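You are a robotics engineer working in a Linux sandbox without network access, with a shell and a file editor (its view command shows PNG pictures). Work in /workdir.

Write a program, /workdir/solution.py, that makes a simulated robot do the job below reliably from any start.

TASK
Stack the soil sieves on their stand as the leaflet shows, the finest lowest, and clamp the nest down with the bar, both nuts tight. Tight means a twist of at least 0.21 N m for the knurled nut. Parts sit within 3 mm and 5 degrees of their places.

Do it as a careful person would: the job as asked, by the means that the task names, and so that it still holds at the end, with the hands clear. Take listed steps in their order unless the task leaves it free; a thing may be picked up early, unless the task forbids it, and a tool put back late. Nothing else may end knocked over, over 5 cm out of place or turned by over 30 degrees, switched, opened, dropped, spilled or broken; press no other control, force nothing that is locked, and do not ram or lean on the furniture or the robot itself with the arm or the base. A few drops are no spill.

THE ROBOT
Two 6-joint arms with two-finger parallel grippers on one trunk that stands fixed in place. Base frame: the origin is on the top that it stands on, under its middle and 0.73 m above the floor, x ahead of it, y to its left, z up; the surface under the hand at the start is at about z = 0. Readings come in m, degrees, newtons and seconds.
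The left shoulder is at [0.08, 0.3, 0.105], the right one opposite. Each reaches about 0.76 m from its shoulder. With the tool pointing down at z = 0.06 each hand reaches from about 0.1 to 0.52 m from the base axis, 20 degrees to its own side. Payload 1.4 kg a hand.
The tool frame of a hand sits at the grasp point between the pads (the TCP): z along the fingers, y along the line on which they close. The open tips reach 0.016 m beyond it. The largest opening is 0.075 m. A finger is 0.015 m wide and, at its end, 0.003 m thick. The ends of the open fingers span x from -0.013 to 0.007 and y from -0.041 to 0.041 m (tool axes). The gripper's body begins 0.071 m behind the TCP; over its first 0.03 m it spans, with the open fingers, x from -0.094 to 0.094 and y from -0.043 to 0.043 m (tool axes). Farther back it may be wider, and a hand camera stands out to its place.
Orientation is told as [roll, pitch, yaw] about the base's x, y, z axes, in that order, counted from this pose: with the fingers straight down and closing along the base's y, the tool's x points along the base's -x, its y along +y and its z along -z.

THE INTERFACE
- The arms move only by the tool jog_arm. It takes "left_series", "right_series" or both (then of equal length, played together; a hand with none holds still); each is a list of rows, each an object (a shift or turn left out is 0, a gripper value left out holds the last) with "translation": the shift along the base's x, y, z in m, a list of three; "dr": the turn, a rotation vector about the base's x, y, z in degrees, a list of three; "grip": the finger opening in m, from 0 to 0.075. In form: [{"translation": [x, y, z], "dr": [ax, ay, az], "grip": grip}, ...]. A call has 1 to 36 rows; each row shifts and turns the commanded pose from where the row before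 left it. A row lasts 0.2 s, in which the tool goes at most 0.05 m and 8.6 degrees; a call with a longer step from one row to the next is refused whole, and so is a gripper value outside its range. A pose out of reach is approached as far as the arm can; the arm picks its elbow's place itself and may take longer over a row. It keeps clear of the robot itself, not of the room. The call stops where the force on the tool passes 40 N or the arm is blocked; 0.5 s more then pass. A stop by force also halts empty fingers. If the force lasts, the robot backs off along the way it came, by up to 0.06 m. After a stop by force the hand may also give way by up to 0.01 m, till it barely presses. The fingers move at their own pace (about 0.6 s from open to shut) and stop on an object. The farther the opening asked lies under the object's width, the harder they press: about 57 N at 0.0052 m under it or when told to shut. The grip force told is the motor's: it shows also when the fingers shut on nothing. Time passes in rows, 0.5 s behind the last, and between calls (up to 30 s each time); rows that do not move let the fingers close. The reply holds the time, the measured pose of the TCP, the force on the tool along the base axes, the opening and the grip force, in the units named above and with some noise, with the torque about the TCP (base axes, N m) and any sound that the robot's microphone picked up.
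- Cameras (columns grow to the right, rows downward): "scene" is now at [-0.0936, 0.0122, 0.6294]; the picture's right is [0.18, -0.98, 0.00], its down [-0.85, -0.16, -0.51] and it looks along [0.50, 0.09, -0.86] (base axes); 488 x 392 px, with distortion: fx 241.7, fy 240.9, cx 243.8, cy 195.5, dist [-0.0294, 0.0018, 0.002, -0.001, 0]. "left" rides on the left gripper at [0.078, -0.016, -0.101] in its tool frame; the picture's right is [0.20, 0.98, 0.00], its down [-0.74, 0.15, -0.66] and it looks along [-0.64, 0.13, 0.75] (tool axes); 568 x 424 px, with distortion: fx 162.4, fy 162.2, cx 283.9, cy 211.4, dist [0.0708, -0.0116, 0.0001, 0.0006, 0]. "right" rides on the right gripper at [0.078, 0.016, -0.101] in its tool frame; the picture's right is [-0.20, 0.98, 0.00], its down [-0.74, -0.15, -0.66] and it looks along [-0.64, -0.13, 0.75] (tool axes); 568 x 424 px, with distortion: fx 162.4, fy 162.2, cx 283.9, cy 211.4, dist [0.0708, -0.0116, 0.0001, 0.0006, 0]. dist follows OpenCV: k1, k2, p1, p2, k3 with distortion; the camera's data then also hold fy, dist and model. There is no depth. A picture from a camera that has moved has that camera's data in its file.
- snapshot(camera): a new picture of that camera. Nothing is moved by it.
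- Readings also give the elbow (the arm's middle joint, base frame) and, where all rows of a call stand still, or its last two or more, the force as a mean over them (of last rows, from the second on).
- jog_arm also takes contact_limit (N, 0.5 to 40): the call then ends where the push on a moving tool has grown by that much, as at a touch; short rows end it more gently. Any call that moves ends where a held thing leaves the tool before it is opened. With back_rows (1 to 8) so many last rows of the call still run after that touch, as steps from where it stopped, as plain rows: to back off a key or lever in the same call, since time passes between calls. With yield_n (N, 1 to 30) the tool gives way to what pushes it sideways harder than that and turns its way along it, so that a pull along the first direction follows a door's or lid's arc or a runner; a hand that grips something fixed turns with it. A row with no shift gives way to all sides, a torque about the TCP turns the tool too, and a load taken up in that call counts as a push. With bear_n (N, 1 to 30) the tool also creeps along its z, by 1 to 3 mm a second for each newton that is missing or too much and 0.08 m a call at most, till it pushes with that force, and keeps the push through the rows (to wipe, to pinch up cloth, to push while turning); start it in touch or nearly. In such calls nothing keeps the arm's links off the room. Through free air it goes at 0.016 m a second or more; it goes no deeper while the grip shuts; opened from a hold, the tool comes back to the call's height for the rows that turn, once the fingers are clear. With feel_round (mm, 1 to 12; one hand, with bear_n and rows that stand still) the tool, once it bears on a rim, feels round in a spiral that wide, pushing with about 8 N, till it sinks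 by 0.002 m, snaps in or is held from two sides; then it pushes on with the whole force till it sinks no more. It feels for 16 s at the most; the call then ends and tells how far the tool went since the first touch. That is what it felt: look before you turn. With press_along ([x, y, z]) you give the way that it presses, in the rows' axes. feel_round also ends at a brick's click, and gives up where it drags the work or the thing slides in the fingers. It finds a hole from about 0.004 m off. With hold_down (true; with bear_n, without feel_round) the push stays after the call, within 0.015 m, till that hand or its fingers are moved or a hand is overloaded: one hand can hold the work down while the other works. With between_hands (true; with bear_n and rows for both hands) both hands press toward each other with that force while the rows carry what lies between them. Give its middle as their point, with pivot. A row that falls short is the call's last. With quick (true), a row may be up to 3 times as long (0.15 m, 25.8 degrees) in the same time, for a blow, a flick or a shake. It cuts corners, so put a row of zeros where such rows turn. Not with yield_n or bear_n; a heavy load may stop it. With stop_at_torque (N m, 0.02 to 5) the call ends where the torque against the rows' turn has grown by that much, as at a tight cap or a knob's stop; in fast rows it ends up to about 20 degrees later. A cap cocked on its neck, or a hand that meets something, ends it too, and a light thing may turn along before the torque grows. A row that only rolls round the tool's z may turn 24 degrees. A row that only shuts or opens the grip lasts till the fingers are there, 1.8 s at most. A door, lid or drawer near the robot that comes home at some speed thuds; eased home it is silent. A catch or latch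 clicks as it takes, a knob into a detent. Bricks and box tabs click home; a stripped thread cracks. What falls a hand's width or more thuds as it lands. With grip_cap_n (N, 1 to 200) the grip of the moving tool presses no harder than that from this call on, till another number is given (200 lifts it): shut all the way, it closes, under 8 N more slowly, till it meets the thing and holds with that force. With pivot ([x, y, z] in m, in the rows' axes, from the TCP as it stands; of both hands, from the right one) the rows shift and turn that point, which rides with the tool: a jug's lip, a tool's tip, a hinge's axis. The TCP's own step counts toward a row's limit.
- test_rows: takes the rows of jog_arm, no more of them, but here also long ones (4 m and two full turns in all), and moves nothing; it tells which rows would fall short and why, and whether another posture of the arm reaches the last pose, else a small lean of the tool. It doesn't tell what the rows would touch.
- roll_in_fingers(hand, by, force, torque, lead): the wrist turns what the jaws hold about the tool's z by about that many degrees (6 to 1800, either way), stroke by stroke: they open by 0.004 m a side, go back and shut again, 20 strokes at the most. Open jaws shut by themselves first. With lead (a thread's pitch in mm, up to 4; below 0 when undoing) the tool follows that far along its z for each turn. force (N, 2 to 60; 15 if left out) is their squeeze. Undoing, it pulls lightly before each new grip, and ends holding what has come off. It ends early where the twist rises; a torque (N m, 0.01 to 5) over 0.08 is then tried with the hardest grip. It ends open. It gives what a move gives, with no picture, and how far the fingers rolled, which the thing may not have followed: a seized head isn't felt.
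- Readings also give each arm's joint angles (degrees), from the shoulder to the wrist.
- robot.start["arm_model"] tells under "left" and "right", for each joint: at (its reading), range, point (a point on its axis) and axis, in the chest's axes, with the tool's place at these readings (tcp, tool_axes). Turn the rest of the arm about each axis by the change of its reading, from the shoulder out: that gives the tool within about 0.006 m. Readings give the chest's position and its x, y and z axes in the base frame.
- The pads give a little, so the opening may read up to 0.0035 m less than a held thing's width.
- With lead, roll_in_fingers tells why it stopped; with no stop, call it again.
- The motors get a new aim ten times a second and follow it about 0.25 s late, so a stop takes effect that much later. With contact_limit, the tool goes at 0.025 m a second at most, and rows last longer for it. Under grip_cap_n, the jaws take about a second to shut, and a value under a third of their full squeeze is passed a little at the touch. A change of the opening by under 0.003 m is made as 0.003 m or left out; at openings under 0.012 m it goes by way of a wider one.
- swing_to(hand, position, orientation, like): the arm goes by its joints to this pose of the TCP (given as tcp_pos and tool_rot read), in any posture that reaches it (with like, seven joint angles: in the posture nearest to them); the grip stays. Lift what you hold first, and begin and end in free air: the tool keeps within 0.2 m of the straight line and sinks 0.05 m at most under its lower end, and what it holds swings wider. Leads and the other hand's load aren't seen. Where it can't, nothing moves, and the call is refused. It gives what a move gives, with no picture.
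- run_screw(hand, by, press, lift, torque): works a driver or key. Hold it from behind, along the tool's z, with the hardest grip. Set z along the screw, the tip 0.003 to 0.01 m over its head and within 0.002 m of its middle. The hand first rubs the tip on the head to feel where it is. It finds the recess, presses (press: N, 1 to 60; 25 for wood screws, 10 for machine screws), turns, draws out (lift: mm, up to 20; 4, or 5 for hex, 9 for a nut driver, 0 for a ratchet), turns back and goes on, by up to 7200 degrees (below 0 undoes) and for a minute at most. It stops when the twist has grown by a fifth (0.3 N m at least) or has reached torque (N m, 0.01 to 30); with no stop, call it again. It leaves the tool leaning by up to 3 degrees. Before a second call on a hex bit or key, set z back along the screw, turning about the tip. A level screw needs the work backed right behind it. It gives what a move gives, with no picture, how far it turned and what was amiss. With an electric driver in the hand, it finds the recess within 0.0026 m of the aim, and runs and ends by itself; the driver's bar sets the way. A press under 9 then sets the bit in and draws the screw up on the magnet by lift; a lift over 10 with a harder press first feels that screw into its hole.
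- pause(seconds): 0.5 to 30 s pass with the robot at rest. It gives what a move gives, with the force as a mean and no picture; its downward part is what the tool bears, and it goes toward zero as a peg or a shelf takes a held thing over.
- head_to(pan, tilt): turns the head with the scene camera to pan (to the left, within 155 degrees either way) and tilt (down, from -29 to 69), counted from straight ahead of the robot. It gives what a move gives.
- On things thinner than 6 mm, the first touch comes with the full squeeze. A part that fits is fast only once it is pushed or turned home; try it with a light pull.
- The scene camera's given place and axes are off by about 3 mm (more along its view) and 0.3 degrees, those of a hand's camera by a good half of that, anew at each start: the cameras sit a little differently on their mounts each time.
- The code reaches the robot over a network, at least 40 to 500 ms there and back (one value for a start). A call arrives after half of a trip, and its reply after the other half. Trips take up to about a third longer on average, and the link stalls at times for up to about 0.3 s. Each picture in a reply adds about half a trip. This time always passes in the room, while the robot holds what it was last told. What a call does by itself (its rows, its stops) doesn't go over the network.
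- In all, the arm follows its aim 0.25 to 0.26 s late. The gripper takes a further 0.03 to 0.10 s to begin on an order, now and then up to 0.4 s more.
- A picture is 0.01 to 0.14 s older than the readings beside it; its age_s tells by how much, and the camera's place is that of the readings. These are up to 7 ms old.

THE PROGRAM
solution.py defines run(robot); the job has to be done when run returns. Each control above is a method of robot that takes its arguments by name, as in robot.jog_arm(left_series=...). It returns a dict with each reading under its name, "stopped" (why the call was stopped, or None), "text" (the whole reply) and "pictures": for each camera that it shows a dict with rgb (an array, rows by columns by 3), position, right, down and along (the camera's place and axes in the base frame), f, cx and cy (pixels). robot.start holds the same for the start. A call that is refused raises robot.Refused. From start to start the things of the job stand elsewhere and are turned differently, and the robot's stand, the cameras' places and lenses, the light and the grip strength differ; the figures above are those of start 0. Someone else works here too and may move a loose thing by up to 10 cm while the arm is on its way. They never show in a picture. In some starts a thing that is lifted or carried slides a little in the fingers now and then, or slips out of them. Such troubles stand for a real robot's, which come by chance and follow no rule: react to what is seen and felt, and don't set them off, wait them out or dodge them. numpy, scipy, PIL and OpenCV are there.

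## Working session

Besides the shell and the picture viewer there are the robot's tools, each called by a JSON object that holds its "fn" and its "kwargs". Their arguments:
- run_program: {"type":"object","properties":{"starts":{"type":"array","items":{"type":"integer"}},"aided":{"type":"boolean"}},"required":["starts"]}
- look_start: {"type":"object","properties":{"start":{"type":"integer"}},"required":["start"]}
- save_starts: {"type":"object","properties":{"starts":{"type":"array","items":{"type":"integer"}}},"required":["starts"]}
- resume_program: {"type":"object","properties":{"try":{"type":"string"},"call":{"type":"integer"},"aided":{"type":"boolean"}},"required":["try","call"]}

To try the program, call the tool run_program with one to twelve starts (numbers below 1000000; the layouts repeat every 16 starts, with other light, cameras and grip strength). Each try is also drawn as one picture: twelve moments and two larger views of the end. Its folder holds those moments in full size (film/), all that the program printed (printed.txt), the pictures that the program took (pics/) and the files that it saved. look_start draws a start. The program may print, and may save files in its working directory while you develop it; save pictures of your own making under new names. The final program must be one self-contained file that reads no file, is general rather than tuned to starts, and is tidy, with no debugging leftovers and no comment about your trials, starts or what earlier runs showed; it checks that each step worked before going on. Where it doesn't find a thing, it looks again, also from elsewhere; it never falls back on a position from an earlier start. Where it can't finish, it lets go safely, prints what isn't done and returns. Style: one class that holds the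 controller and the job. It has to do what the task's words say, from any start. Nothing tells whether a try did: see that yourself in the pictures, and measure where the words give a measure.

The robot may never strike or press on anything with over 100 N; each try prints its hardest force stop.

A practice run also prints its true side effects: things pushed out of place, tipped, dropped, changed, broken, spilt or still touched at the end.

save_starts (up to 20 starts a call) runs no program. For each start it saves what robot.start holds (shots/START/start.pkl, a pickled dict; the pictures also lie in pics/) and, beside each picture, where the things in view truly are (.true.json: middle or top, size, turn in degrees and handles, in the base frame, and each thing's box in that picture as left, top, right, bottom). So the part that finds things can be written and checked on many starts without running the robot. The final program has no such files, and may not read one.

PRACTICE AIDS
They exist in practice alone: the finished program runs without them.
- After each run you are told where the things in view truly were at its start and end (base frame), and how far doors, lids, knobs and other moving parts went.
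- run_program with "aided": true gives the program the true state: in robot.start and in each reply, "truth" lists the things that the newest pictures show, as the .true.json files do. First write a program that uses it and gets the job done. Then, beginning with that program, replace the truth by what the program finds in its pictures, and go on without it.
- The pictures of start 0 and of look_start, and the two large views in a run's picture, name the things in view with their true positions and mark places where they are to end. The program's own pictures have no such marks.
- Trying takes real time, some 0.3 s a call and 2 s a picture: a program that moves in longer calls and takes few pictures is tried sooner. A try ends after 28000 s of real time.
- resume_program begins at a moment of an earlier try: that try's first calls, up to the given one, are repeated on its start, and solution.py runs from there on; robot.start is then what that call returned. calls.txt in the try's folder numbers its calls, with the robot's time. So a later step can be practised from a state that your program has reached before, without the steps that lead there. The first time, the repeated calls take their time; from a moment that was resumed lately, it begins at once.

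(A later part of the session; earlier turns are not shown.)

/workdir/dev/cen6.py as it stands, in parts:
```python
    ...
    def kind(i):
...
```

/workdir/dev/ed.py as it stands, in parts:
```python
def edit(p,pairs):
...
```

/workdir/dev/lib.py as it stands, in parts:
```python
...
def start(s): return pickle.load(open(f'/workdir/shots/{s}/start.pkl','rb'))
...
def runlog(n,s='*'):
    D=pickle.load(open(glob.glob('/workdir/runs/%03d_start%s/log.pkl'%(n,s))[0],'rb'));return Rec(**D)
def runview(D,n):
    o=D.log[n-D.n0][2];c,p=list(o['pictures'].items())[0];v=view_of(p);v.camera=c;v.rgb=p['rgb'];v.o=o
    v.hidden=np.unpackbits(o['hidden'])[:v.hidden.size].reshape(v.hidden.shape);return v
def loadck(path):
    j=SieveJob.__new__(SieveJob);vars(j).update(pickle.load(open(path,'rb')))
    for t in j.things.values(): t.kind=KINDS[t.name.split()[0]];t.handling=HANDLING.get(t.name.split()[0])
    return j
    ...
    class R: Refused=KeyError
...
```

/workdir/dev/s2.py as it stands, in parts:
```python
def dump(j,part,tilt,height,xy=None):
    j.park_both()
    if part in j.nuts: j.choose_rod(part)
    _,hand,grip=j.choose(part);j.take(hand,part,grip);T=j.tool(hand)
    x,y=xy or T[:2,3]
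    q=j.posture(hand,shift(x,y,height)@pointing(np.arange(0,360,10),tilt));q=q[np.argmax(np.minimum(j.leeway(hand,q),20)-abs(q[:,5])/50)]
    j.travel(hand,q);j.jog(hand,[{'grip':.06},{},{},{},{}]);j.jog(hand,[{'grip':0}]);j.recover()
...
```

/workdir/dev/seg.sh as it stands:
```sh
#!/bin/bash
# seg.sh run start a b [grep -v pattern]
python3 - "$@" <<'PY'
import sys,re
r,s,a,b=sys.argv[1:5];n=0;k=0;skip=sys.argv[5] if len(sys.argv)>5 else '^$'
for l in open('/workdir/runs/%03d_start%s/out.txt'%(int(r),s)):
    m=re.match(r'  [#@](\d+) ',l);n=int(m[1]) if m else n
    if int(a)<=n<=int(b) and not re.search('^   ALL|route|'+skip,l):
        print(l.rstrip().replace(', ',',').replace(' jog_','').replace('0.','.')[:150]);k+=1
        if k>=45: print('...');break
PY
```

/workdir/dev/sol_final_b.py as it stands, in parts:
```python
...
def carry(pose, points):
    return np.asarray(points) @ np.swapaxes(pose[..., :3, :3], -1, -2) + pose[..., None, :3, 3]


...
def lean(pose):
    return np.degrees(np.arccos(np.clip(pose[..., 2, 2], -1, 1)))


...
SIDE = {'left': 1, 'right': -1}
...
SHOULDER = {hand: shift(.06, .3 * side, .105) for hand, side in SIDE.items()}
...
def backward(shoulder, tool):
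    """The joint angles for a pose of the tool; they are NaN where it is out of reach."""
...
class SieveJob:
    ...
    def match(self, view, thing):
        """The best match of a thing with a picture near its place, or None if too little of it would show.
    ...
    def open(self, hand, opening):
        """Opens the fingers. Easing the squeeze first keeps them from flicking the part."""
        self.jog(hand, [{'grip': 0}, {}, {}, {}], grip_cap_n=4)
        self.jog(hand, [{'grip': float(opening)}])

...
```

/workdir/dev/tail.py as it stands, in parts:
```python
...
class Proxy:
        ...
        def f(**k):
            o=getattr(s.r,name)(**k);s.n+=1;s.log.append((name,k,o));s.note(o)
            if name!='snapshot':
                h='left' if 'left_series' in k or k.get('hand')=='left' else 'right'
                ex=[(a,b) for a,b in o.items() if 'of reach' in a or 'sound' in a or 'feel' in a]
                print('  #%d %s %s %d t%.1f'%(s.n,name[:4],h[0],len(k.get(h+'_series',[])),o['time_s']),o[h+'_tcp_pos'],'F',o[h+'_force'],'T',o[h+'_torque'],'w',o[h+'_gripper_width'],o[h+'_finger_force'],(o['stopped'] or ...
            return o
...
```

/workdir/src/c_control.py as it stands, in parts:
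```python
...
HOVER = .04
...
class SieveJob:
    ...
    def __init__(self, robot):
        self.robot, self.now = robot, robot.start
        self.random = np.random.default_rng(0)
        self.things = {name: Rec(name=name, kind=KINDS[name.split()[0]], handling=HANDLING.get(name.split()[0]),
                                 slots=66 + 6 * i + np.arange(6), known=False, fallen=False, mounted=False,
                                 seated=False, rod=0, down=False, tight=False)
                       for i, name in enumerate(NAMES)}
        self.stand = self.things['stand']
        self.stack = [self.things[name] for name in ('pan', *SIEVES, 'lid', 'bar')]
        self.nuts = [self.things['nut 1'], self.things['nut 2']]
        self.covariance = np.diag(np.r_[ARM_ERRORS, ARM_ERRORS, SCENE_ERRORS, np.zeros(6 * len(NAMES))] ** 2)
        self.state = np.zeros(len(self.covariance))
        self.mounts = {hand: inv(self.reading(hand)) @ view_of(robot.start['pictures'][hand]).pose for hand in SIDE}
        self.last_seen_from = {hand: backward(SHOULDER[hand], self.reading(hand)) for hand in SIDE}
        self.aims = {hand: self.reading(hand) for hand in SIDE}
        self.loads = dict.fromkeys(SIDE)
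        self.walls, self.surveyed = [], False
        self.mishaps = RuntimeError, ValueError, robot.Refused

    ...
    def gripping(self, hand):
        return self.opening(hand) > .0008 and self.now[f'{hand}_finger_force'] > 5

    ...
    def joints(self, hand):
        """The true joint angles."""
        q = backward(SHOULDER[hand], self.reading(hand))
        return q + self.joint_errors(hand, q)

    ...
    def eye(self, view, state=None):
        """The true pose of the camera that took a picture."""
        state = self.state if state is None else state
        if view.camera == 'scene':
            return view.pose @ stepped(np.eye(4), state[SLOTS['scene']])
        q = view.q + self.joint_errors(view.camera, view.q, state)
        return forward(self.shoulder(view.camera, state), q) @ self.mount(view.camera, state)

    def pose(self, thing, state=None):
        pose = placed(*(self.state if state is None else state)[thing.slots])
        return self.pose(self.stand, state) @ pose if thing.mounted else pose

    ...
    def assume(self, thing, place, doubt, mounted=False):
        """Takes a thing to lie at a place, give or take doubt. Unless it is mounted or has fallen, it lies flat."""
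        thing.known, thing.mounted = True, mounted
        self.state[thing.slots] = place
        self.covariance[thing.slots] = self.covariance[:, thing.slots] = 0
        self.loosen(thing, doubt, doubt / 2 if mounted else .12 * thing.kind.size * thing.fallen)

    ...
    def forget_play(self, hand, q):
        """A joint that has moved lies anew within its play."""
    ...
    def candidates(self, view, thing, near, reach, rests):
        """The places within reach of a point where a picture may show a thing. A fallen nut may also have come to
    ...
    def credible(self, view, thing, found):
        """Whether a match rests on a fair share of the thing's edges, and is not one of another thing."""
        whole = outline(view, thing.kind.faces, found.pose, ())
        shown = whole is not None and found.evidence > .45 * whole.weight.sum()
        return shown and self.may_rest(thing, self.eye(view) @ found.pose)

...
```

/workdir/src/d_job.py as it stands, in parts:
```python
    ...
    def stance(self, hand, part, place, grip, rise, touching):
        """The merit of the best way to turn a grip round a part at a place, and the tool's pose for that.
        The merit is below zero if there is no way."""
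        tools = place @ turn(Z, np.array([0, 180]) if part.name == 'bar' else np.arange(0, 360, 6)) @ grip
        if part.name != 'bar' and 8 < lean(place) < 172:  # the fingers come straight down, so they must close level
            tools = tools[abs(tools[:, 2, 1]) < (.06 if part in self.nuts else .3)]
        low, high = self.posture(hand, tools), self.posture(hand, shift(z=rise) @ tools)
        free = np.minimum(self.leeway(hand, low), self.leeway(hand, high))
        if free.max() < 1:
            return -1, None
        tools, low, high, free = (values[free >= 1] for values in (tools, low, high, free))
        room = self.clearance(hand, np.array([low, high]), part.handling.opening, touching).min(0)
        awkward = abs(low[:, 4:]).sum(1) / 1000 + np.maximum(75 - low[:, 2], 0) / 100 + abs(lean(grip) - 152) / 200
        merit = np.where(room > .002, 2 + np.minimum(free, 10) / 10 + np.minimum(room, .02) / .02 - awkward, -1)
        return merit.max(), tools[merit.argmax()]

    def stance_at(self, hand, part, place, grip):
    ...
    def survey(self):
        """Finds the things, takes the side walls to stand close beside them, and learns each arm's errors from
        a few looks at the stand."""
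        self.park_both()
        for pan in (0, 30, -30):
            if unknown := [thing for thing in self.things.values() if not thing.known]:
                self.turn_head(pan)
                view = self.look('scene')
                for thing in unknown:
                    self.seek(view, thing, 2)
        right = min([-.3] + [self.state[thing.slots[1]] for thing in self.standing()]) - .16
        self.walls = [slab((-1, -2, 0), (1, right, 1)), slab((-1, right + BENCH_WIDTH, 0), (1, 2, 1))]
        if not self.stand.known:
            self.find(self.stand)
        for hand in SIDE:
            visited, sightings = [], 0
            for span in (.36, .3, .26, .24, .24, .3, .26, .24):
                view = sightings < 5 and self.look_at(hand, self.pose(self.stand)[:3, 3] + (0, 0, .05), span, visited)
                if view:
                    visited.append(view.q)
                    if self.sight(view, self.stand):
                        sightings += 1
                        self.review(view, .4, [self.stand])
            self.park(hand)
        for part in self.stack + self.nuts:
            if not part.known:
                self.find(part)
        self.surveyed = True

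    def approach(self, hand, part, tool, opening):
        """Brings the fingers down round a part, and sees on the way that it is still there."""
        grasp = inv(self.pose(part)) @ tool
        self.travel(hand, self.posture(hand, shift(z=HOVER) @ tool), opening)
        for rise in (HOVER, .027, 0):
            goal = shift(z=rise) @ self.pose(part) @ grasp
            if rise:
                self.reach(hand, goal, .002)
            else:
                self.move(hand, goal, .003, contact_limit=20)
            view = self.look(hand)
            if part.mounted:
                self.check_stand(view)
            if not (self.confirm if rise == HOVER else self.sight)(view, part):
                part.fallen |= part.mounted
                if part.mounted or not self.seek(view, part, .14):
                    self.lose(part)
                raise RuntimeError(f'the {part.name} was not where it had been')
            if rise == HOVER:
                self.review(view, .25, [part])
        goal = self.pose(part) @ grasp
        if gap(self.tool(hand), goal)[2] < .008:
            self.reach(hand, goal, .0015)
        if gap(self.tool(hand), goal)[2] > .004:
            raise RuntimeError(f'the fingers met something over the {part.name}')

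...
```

View /workdir/dev/sheet.png

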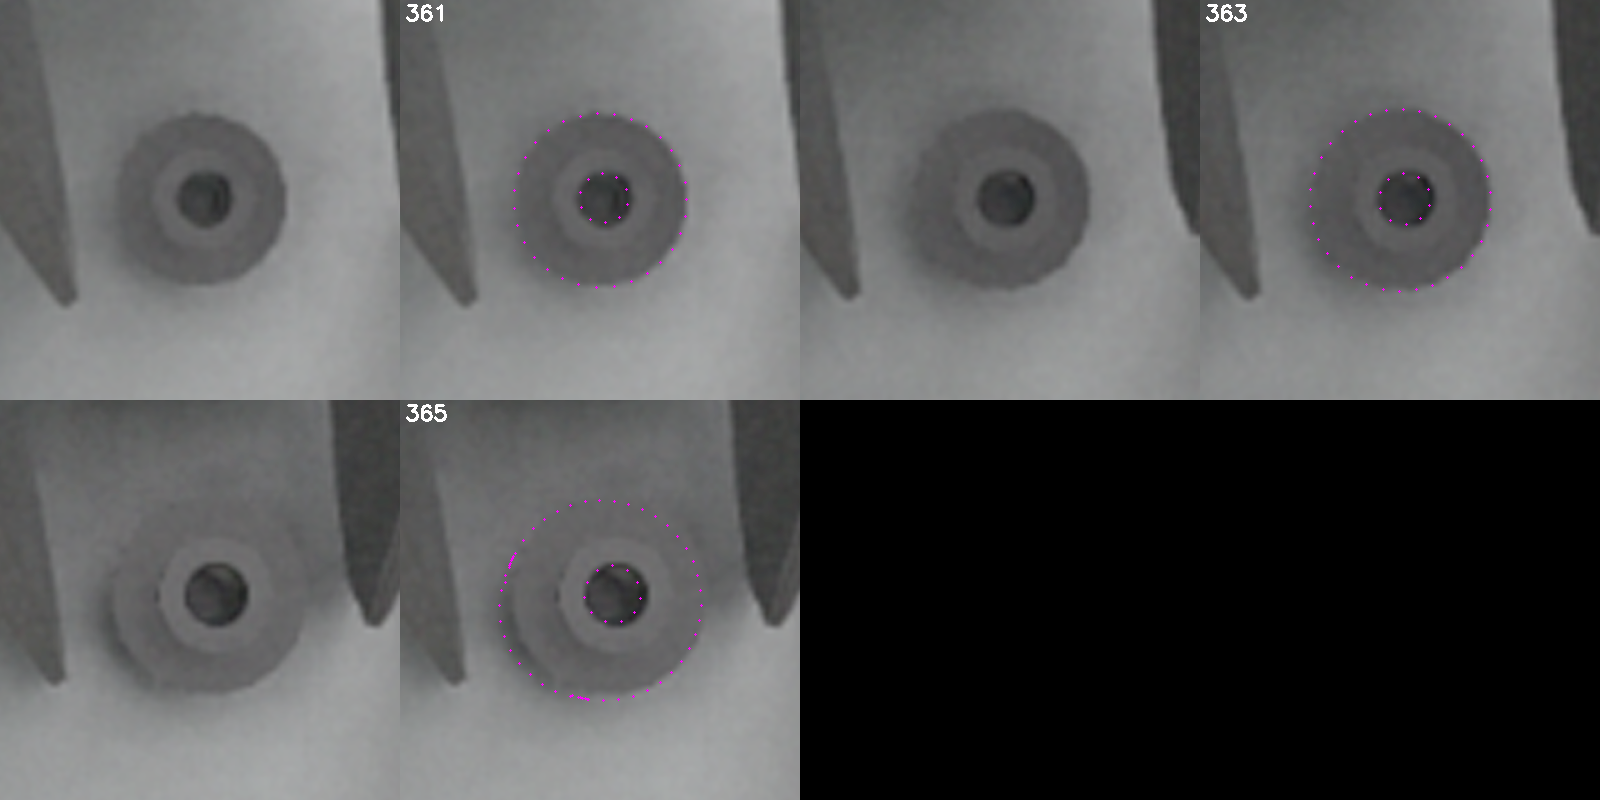

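```bash
cd /workdir && cat > dev/story.py <<'E'
# story.py run start from : sightings of nuts, choices and mishaps after a call
import sys,re
r,s,a=sys.argv[1:4];n=0;k=0;last=''
for l in open('/workdir/runs/%03d_start%s/out.txt'%(int(r),s)):
    m=re.match(r'  [#@](\d+) ',l);n=int(m[1]) if m else n
    if n<int(a): continue
    o=None
    if m:=re.match(r'  @(\d+) (\w) sight (nut \d) (\w+) sc (\S+) ev (\d+) .*\] \[(.*)\]',l):
        v=eval(m[7]);o='@%s%s %s %s %s/%s %s'%(m[1],m[2],m[3][-1],m[4][0],m[5],m[6],[round(x,3) for x in v[:3]]+[round(x) for x in v[3:]])
        if m[2]=='s' or abs(v[2]-.18)<.002: o=None
    elif 'Could not' in l: o='  !%d '%n+l.split(': ',1)[1][:70].strip()
    elif l.startswith('DROP'): o=l.strip()
    elif l.startswith('   ALL'):
        o='   TRUE '+str([(c,t) for nn,c,t in eval(l[6:]) if nn=='knurle'])
        if o==last: o=None
        else: last=o
    if o:
        print(o);k+=1
        if k>int((sys.argv[4:]+[30])[0]): break
E
for s in 128 132 133 138; do echo "#### $s"; n=$(awk '/^DROP/{d=n} /^  #[0-9]+ /{n=substr($1,2)} END{print d}' runs/042_start$s/out.txt); python3 dev/story.py 42 $s $((n+1)) 24; done
```

```text
#### 128
DROP nut 1 row 21 of 26
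  !251 the right arm was stopped: the held thing left the tool.
   TRUE [([0.623, -0.271, 0.01], 0), ([0.407, 0.087, 0.174], 0)]
@266l 1 F 0.41/44 [0.078, 0.0, 0.19, 0, 0, 0]
@269r 1 F 0.13/43 [0.078, 0.0, 0.19, 0, 0, 0]
@282l 1 T 0.92/52 [0.407, 0.091, 0.164, 0, 1, 1]
  !321 the nut 1 is not to be found.
@335l 1 F 0.33/40 [0.078, 0.0, 0.19, 0, 0, 0]
@338r 1 F 0.22/42 [0.078, 0.0, 0.19, 0, 0, 0]
@364r 1 T 0.66/25 [0.388, 0.004, 0.023, 77, 0, 40]
  !365 the nut 1 is out of reach.
@377l 1 F 0.23/43 [0.078, 0.0, 0.19, 0, 0, 0]
@380r 1 F 0.44/29 [0.078, 0.0, 0.19, 0, 0, 0]
@388r 1 T 0.75/54 [0.12, 0.272, 0.022, 0, -10, 181]
  !389 the nut 1 is out of reach.
@401l 1 F 0.39/45 [0.078, 0.0, 0.19, 0, 0, 0]
@404r 1 F 0.26/42 [0.078, 0.0, 0.19, 0, 0, 0]
@435r 1 T 0.85/26 [0.327, 0.024, 0.024, 52, 0, 34]
@450l 1 T 0.69/27 [0.339, 0.043, 0.034, 244, 0, 96]
@454l 1 T 0.74/25 [0.406, 0.09, 0.164, 0, 0, 1]
@456l 1 T 0.90/41 [0.402, 0.094, 0.169, 329, -2, 8]
  !458 the nut 1 was not where it had been.
@470l 1 T 0.69/38 [0.381, 0.138, 0.023, 269, 0, 41]
  !471 the nut 1 is out of reach.
@482l 1 F 0.37/35 [0.078, 0.0, 0.19, 0, 0, 0]
#### 132
DROP nut 2 row 14 of 25
  !656 the left arm was stopped: the held thing left the tool.
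   TRUE []
@665r 2 T 0.65/29 [0.446, -0.031, 0.003, 333, -5, 47]
@667r 2 T 0.71/38 [0.459, -0.038, -0.003, 0, -3, 0]
  !668 the nut 2 is out of reach.
@674r 2 T 0.92/35 [0.463, -0.04, 0.02, 0, -1, 181]
@683r 2 T 0.69/29 [0.449, -0.037, 0.005, 1, 0, 24]
@685r 2 T 0.97/35 [0.462, -0.038, 0.02, 0, 0, 180]
@688r 2 T 0.83/36 [0.442, -0.037, 0.015, 1, -7, 95]
@688r 2 T 0.96/40 [0.461, -0.037, 0.02, 0, -1, 179]
  !688 the nut 2 was not where it had been.
@695r 2 T 0.78/35 [0.443, -0.039, 0.015, -1, 6, 96]
@695r 2 T 0.80/46 [0.466, -0.042, 0.005, 172, 5, 45]
  !695 the nut 2 was not where it had been.
  !700 the nut 2 is out of reach.
@706r 2 T 0.96/35 [0.462, -0.04, 0.02, 0, 0, 179]
@708r 2 T 0.86/38 [0.462, -0.039, 0.02, 0, -1, 179]
@711r 2 T 0.53/40 [0.464, -0.03, 0.015, 216, -2, 83]
@711r 2 T 0.79/39 [0.469, -0.038, 0.015, 180, -7, 91]
  !711 the nut 2 was not where it had been.
  !716 the nut 2 is out of reach.
@722r 2 T 0.95/35 [0.463, -0.04, 0.02, 0, 0, 179]
@724r 2 T 0.85/42 [0.464, -0.041, 0.02, 0, 0, 181]
@727r 2 T 0.68/40 [0.448, -0.03, 0.017, 313, -1, 103]
#### 133
DROP nut 2 row 13 of 31
  !502 the right arm was stopped: the held thing left the tool.
   TRUE [([0.221, 0.062, 0.191], 0), ([0.505, -0.222, 0.015], 54)]
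@517r 2 T 0.79/27 [0.511, -0.223, 0.006, 185, 1, 40]
@522l 2 F 0.33/41 [-0.078, 0.0, 0.19, 0, 0, 0]
@525r 2 F 0.35/44 [-0.078, 0.0, 0.19, 0, 0, 0]
@533r 2 T 0.88/41 [0.513, -0.225, 0.006, 181, -1, 49]
@547r 2 T 0.95/41 [0.513, -0.226, 0.006, 179, -1, 50]
@558l 2 T 0.77/22 [0.238, 0.072, 0.023, 333, -2, 39]
@563r 2 T 0.68/41 [0.205, -0.025, 0.006, 73, 0, 44]
@571r 2 T 0.82/32 [0.512, -0.225, 0.006, 172, -2, 42]
@584l 2 T 0.71/31 [0.245, 0.081, 0.024, 326, -1, 44]
  !597 the nut 2 is not to be found.
@606r 2 T 0.87/42 [0.512, -0.225, 0.006, 178, -2, 46]
@615l 2 F 0.29/40 [-0.078, 0.0, 0.19, 0, 0, 0]
@618r 2 F 0.40/43 [-0.078, 0.0, 0.19, 0, 0, 0]
@631l 2 T 0.81/13 [0.367, 0.025, 0.034, 214, 0, 89]
  !632 the nut 2 is out of reach.
@641r 2 T 0.86/41 [0.514, -0.225, 0.006, 177, -2, 48]
@650l 2 F 0.39/41 [-0.078, 0.0, 0.19, 0, 0, 0]
@653r 2 F 0.08/42 [-0.078, 0.0, 0.19, 0, 0, 0]
@670r 2 T 0.70/42 [0.512, -0.223, 0.016, 181, 1, 75]
@686r 2 T 0.82/24 [0.508, -0.219, 0.006, 206, 0, 40]
@692r 2 T 0.78/30 [0.509, -0.228, 0.006, 163, -1, 37]
  !716 the nut 2 is not to be found.
#### 138
DROP nut 1 row 4 of 16
  !270 the left arm was stopped: the held thing left the tool.
   TRUE []
@285l 1 F 0.23/41 [0.078, 0.0, 0.19, 0, 0, 0]
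@288r 1 F 0.06/42 [0.078, 0.0, 0.19, 0, 0, 0]
@332l 1 T 0.88/23 [0.305, 0.052, 0.024, -33, 2, 37]
@346l 1 F 0.41/15 [0.499, 0.068, 0.005, 336, 0, 39]
  !346 the nut 1 is not to be found.
@360l 1 T 0.57/20 [0.486, 0.03, 0.005, -6, 0, 41]
@364l 1 F 0.23/40 [0.078, 0.0, 0.19, 0, 0, 0]
@367r 1 F 0.21/41 [0.078, 0.0, 0.19, 0, 0, 0]
@396r 1 T 0.71/30 [0.489, -0.03, 0.005, 1, 0, 45]
@413l 1 T 0.76/34 [0.061, 0.032, 0.005, 108, -1, 43]
@415l 1 T 0.73/49 [0.059, 0.027, 0.005, 76, 6, 40]
  !417 the nut 1 was not where it had been.
@435l 1 F 0.36/41 [-0.078, 0.0, 0.19, 0, 0, 0]
@438r 1 F 0.37/43 [-0.078, 0.0, 0.19, 0, 0, 0]
@462r 1 T 0.72/19 [0.293, 0.013, 0.024, -9, 0, 41]
@479l 1 T 0.74/38 [0.469, 0.044, 0.024, 364, -1, 45]
@483l 1 T 0.89/23 [0.3, 0.047, 0.024, 340, 0, 36]
  !496 the nut 1 is not to be found.
@508r 1 T 0.80/38 [0.633, -0.396, 0.016, 273, 0, 85]
@515l 1 T 0.51/43 [-0.087, 0.003, 0.193, 0, -6, -6]
@517l 1 F 0.23/49 [-0.087, 0.003, 0.193, 0, -6, -6]
@520r 1 F 0.43/41 [-0.078, 0.0, 0.19, 0, 0, 0]
```

```bash
cd /workdir && n=$(grep -m1 -B12 "fingers met" runs/042_start136/out.txt | grep -oP '^  #\K\d+' | head -1); dev/seg.sh 42 136 $((n-3)) $((n+8)) 'sight (stand|nut 2)' | cut -c1-150; python3 dev/show.py 42:136 $((n+1)) $((n+3)) $((n+5)) -f -s520 -c3 -g
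```

```text
  #415 l 23 t946.9 [.0748,.1139,.0766] F [1.4,-2.3,.7] T [-.01,.0,.01] w .0 4.1
  @416 l sight nut 1 True sc .78 ev 47 su .2 d [-.   .5  .  -.9 12.7 -4.8] [.0531,.059,.0057,61.5655,-1.0013,37.5749]
  seek @416 nut 1 True ['.56','.57','.52','.54','.67','.60','.58','.79','.59','.79','.61','.79','.55','.68','.78','.65','.68','.40','.56','.55','.78']
  #417 l 17 t954.5 [.2854,.3015,.462] F [.0,.2,.9] T [-.01,.03,.03] w .0 39.5
CHOOSE nut 1 -1 .03 left ('tilt 4',array([-.0027, .    , .0195])) .4s
CHOOSE nut 2 1 3.95 right ('tilt 28',array([-.005 , .    , .0195])) .8s
CHOOSE nut 1 1 .03 left ('tilt 4',array([-.0027, .    , .0195])) .4s
CHOOSE nut 2 -1 3.92 right ('tilt 32',array([-.005 , .    , .0195])) .8s
CHOOSE nut 1 -1 .03 left ('tilt 4',array([-.0027, .    , .0195])) .4s
  #418 l 24 t961.4 [.0463,.0629,.0711] F [.9,.2,1.6] T [.02,.01,.0] w .0506 .1
  #419 l 2 t962.5 [.0464,.0643,.0692] F [-.4,-.1,1.6] T [.06,-.02,.06] w .0506 .1
  @420 l sight nut 1 True sc .76 ev 55 su .1 d [-.1  .5 -.   2.4 -4.1  .5] [.0538,.0595,.0058,67.7809,.1897,37.1374]
  seek @420 nut 1 True ['.48','.50','.55','.38','.45','.38','.47','.52','.44','.77','.49','.77','.77','.57','.38','.76','.43','.78','.43','.58','.76']
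  #421 l 3 t966.4 [.0452,.0663,.0575] F [1.7,-1.6,1.6] T [.05,.02,-.05] w .0506 .0
  @422 l sight nut 1 True sc .80 ev 58 su .4 d [-.4  .4 -.3  .3 -2.   .5] [.0536,.0596,.006,66.3238,.13,37.1133]
  #423 l 11 t969.0 [.0451,.0665,.0521] F [-.2,-1.5,1.0] T [.01,.0,.01] w .0506 .0  [('left hand out of reach,approached as far as the arm can',"row 8 
  @424 l sight nut 1 True sc .76 ev 59 su .2 d [ .4 -.  -.1  .   .1 -.2] [.0537,.0596,.006,66.4065,.2211,37.1222]
Could not put on nut 1 yet: the fingers met something over the nut 1.
== MARK failed 425 real 2084 [([.264,.003,.096],0)]
  #426 l 6 t971.8 [.0468,.0645,.0867] F [-.2,.3,-2.1] T [-.07,.0,.01] w .0506 .1   {'contact_limit': 15}Traceback (most recent call last):
  File "/workdir/dev/show.py", line 7, in <module>
    v=runview(D,n);Fs=[F for F in D.fits if F['n']==n and F.get('px') is not None and 'name' in F]
  File "<string>", line 45, in runview
IndexError: list index out of range
```

View /workdir/runs/042_start136/film.png

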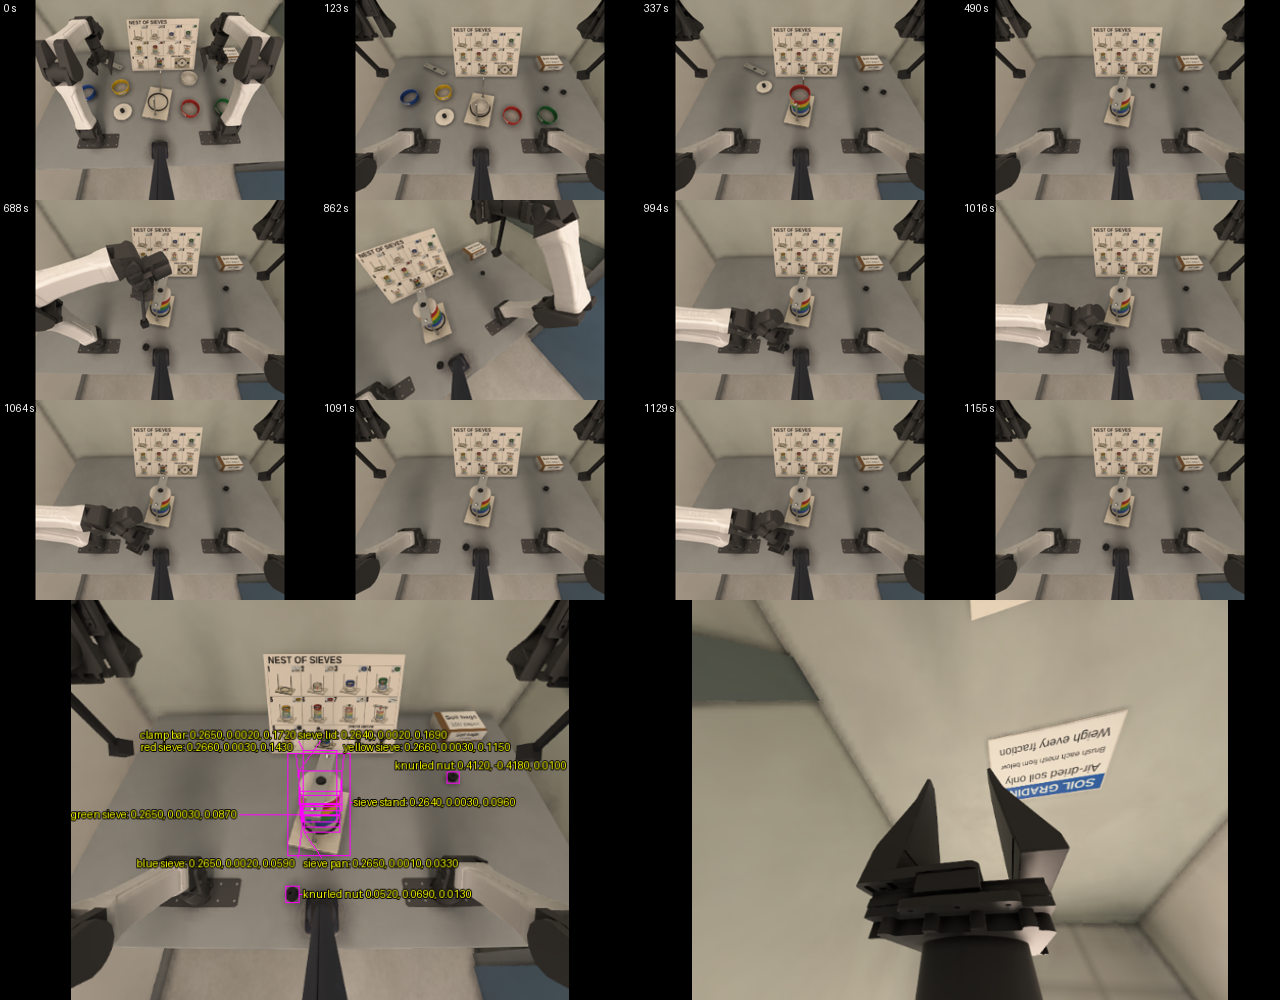

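```bash
cd /workdir && export OMP_NUM_THREADS=1 && cat > /tmp/e.py <<'E'
exec(open('/workdir/dev/ed.py').read())
edit('src/c_control.py',[
("        self.loads = dict.fromkeys(SIDE)\n","        self.loads, self.setbacks = dict.fromkeys(SIDE), {hand: [] for hand in SIDE}\n"),
])
edit('src/d_job.py',[
('''        The merit is below zero if there is no way."""
''','''        The merit is below zero if there is no way, and low for postures in which things keep going wrong."""
'''),
('''        return merit.max(), tools[merit.argmax()]
''','''        merit /= np.maximum(sum(norm(low - q, axis=1) < 25 for q in self.setbacks[hand]), 1)
        return merit.max(), tools[merit.argmax()]
'''),
('''        for hand in SIDE:
            if self.loads[hand] and not self.gripping(hand):
''','''        for hand in SIDE:
            self.setbacks[hand].append(self.joints(hand))
            if self.loads[hand] and not self.gripping(hand):
'''),
('''            if not (self.confirm if rise == HOVER else self.sight)(view, part):
''','''            in_shadow = rise == 0 and part in self.nuts
            if not (self.confirm if rise == HOVER else self.sight)(view, part) and not in_shadow:
'''),
])
E
python3 /tmp/e.py
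cat > dev/seeks.py <<'E'
# seeks.py run start... : all candidates of every search for a fallen nut, with the truth
exec(open('/workdir/dev/lib.py').read())
import re
run=int(sys.argv[1]);R=[]
for s in sys.argv[2:]:
    d='/workdir/runs/%03d_start%s/'%(run,s);D=runlog(run,s);cks=sorted(int(f.split('_')[-1][:-4]) for f in glob.glob(d+'ck_*'));fallen=False;per=0
    for l in open(d+'out.txt'):
        if l.startswith('DROP nut'): fallen=True;per=0
        if 'MARK next' in l: fallen=False
        if fallen and (m:=re.match(r'  seek @(\d+) (nut \d)',l)):
            n=int(m[1]);v=runview(D,n)
            T=[t for t in v.o.get('truth',[]) if t['name']=='knurled nut' and t['centre'][2]<.18]
            if v.camera=='scene' or not T or per>7 or (R and R[-1]['id']==(s,n)): continue
            j=loadck(d+'ck_%d.pkl'%max(c for c in cks if c<=n));j.loads=dict.fromkeys(SIDE);t=j.things[m[2]];o=[x for x in j.nuts if x is not t][0]
            T=[x for x in T if not(o.known and norm(np.array(x['centre'])-j.pose(o)[:3,3])<.03)]
            if not T: continue
            v.q=backward(SHOULDER[v.camera],v.pose@inv(j.mounts[v.camera]));j.forget_play(v.camera,v.q);t.fallen=True;t.known=t.mounted=False;per+=1
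            c=np.array(T[0]['centre']);rests=[t.kind.upright]+[[r] for r in t.kind.fallen];C=[];st,cv=j.state.copy(),j.covariance.copy()
            for merit,place in j.candidates(v,t,c[:2],.04,rests):
                j.assume(t,place,.006);f=j.match(v,t)
                if f:
                    W=j.eye(v)@f.pose;C.append(dict(merit=merit,place=place,score=f.score,su=f.surprise,ev=f.evidence,cred=j.credible(v,t,f),err=norm(carry(W,[(0,0,.011)])[0,:2]-c[:2]),lean=lean(W),cam=f.pose))
            R.append(dict(id=(s,n),tilt=T[0]['tilt'],c=c,C=C,rng=norm(j.eye(v)[:3,3]-c)))
pickle.dump(R,open('/tmp/seeks_%s.pkl'%sys.argv[2],'wb'));print(len(R))
E
(timeout 570 python3 dev/seeks.py 42 129 130 131 143 > /tmp/a.txt 2>&1 &  timeout 570 python3 dev/seeks.py 42 132 133 134 136 > /tmp/b.txt 2>&1; wait); cat /tmp/a.txt /tmp/b.txt
```

```text
96
93
```

```bash
cd /workdir && ls && cat dev/mk.sh && wc -l src/*.py && ls runs 2>/dev/null | tail -5; ls -d */ | head -30
```

```text
__pycache__
dev
pics
runs
shots
solution.py
src
start0
#!/bin/bash
# usage: mk.sh  (final)  |  mk.sh script.py (development build)
cd /workdir
if [ -n "$1" ]; then cat src/[a-d]_*.py dev/tail.py $1 > solution.py; else cat src/[a-e]_*.py > solution.py; fi
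python3 -m py_compile solution.py && wc -l solution.py
  359 src/a_model.py
  299 src/b_vision.py
  545 src/c_control.py
  475 src/d_job.py
    4 src/e_run.py
 1682 total
042_start136
042_start137
042_start138
042_start142
042_start143
__pycache__/
dev/
pics/
runs/
shots/
src/
start0/
```

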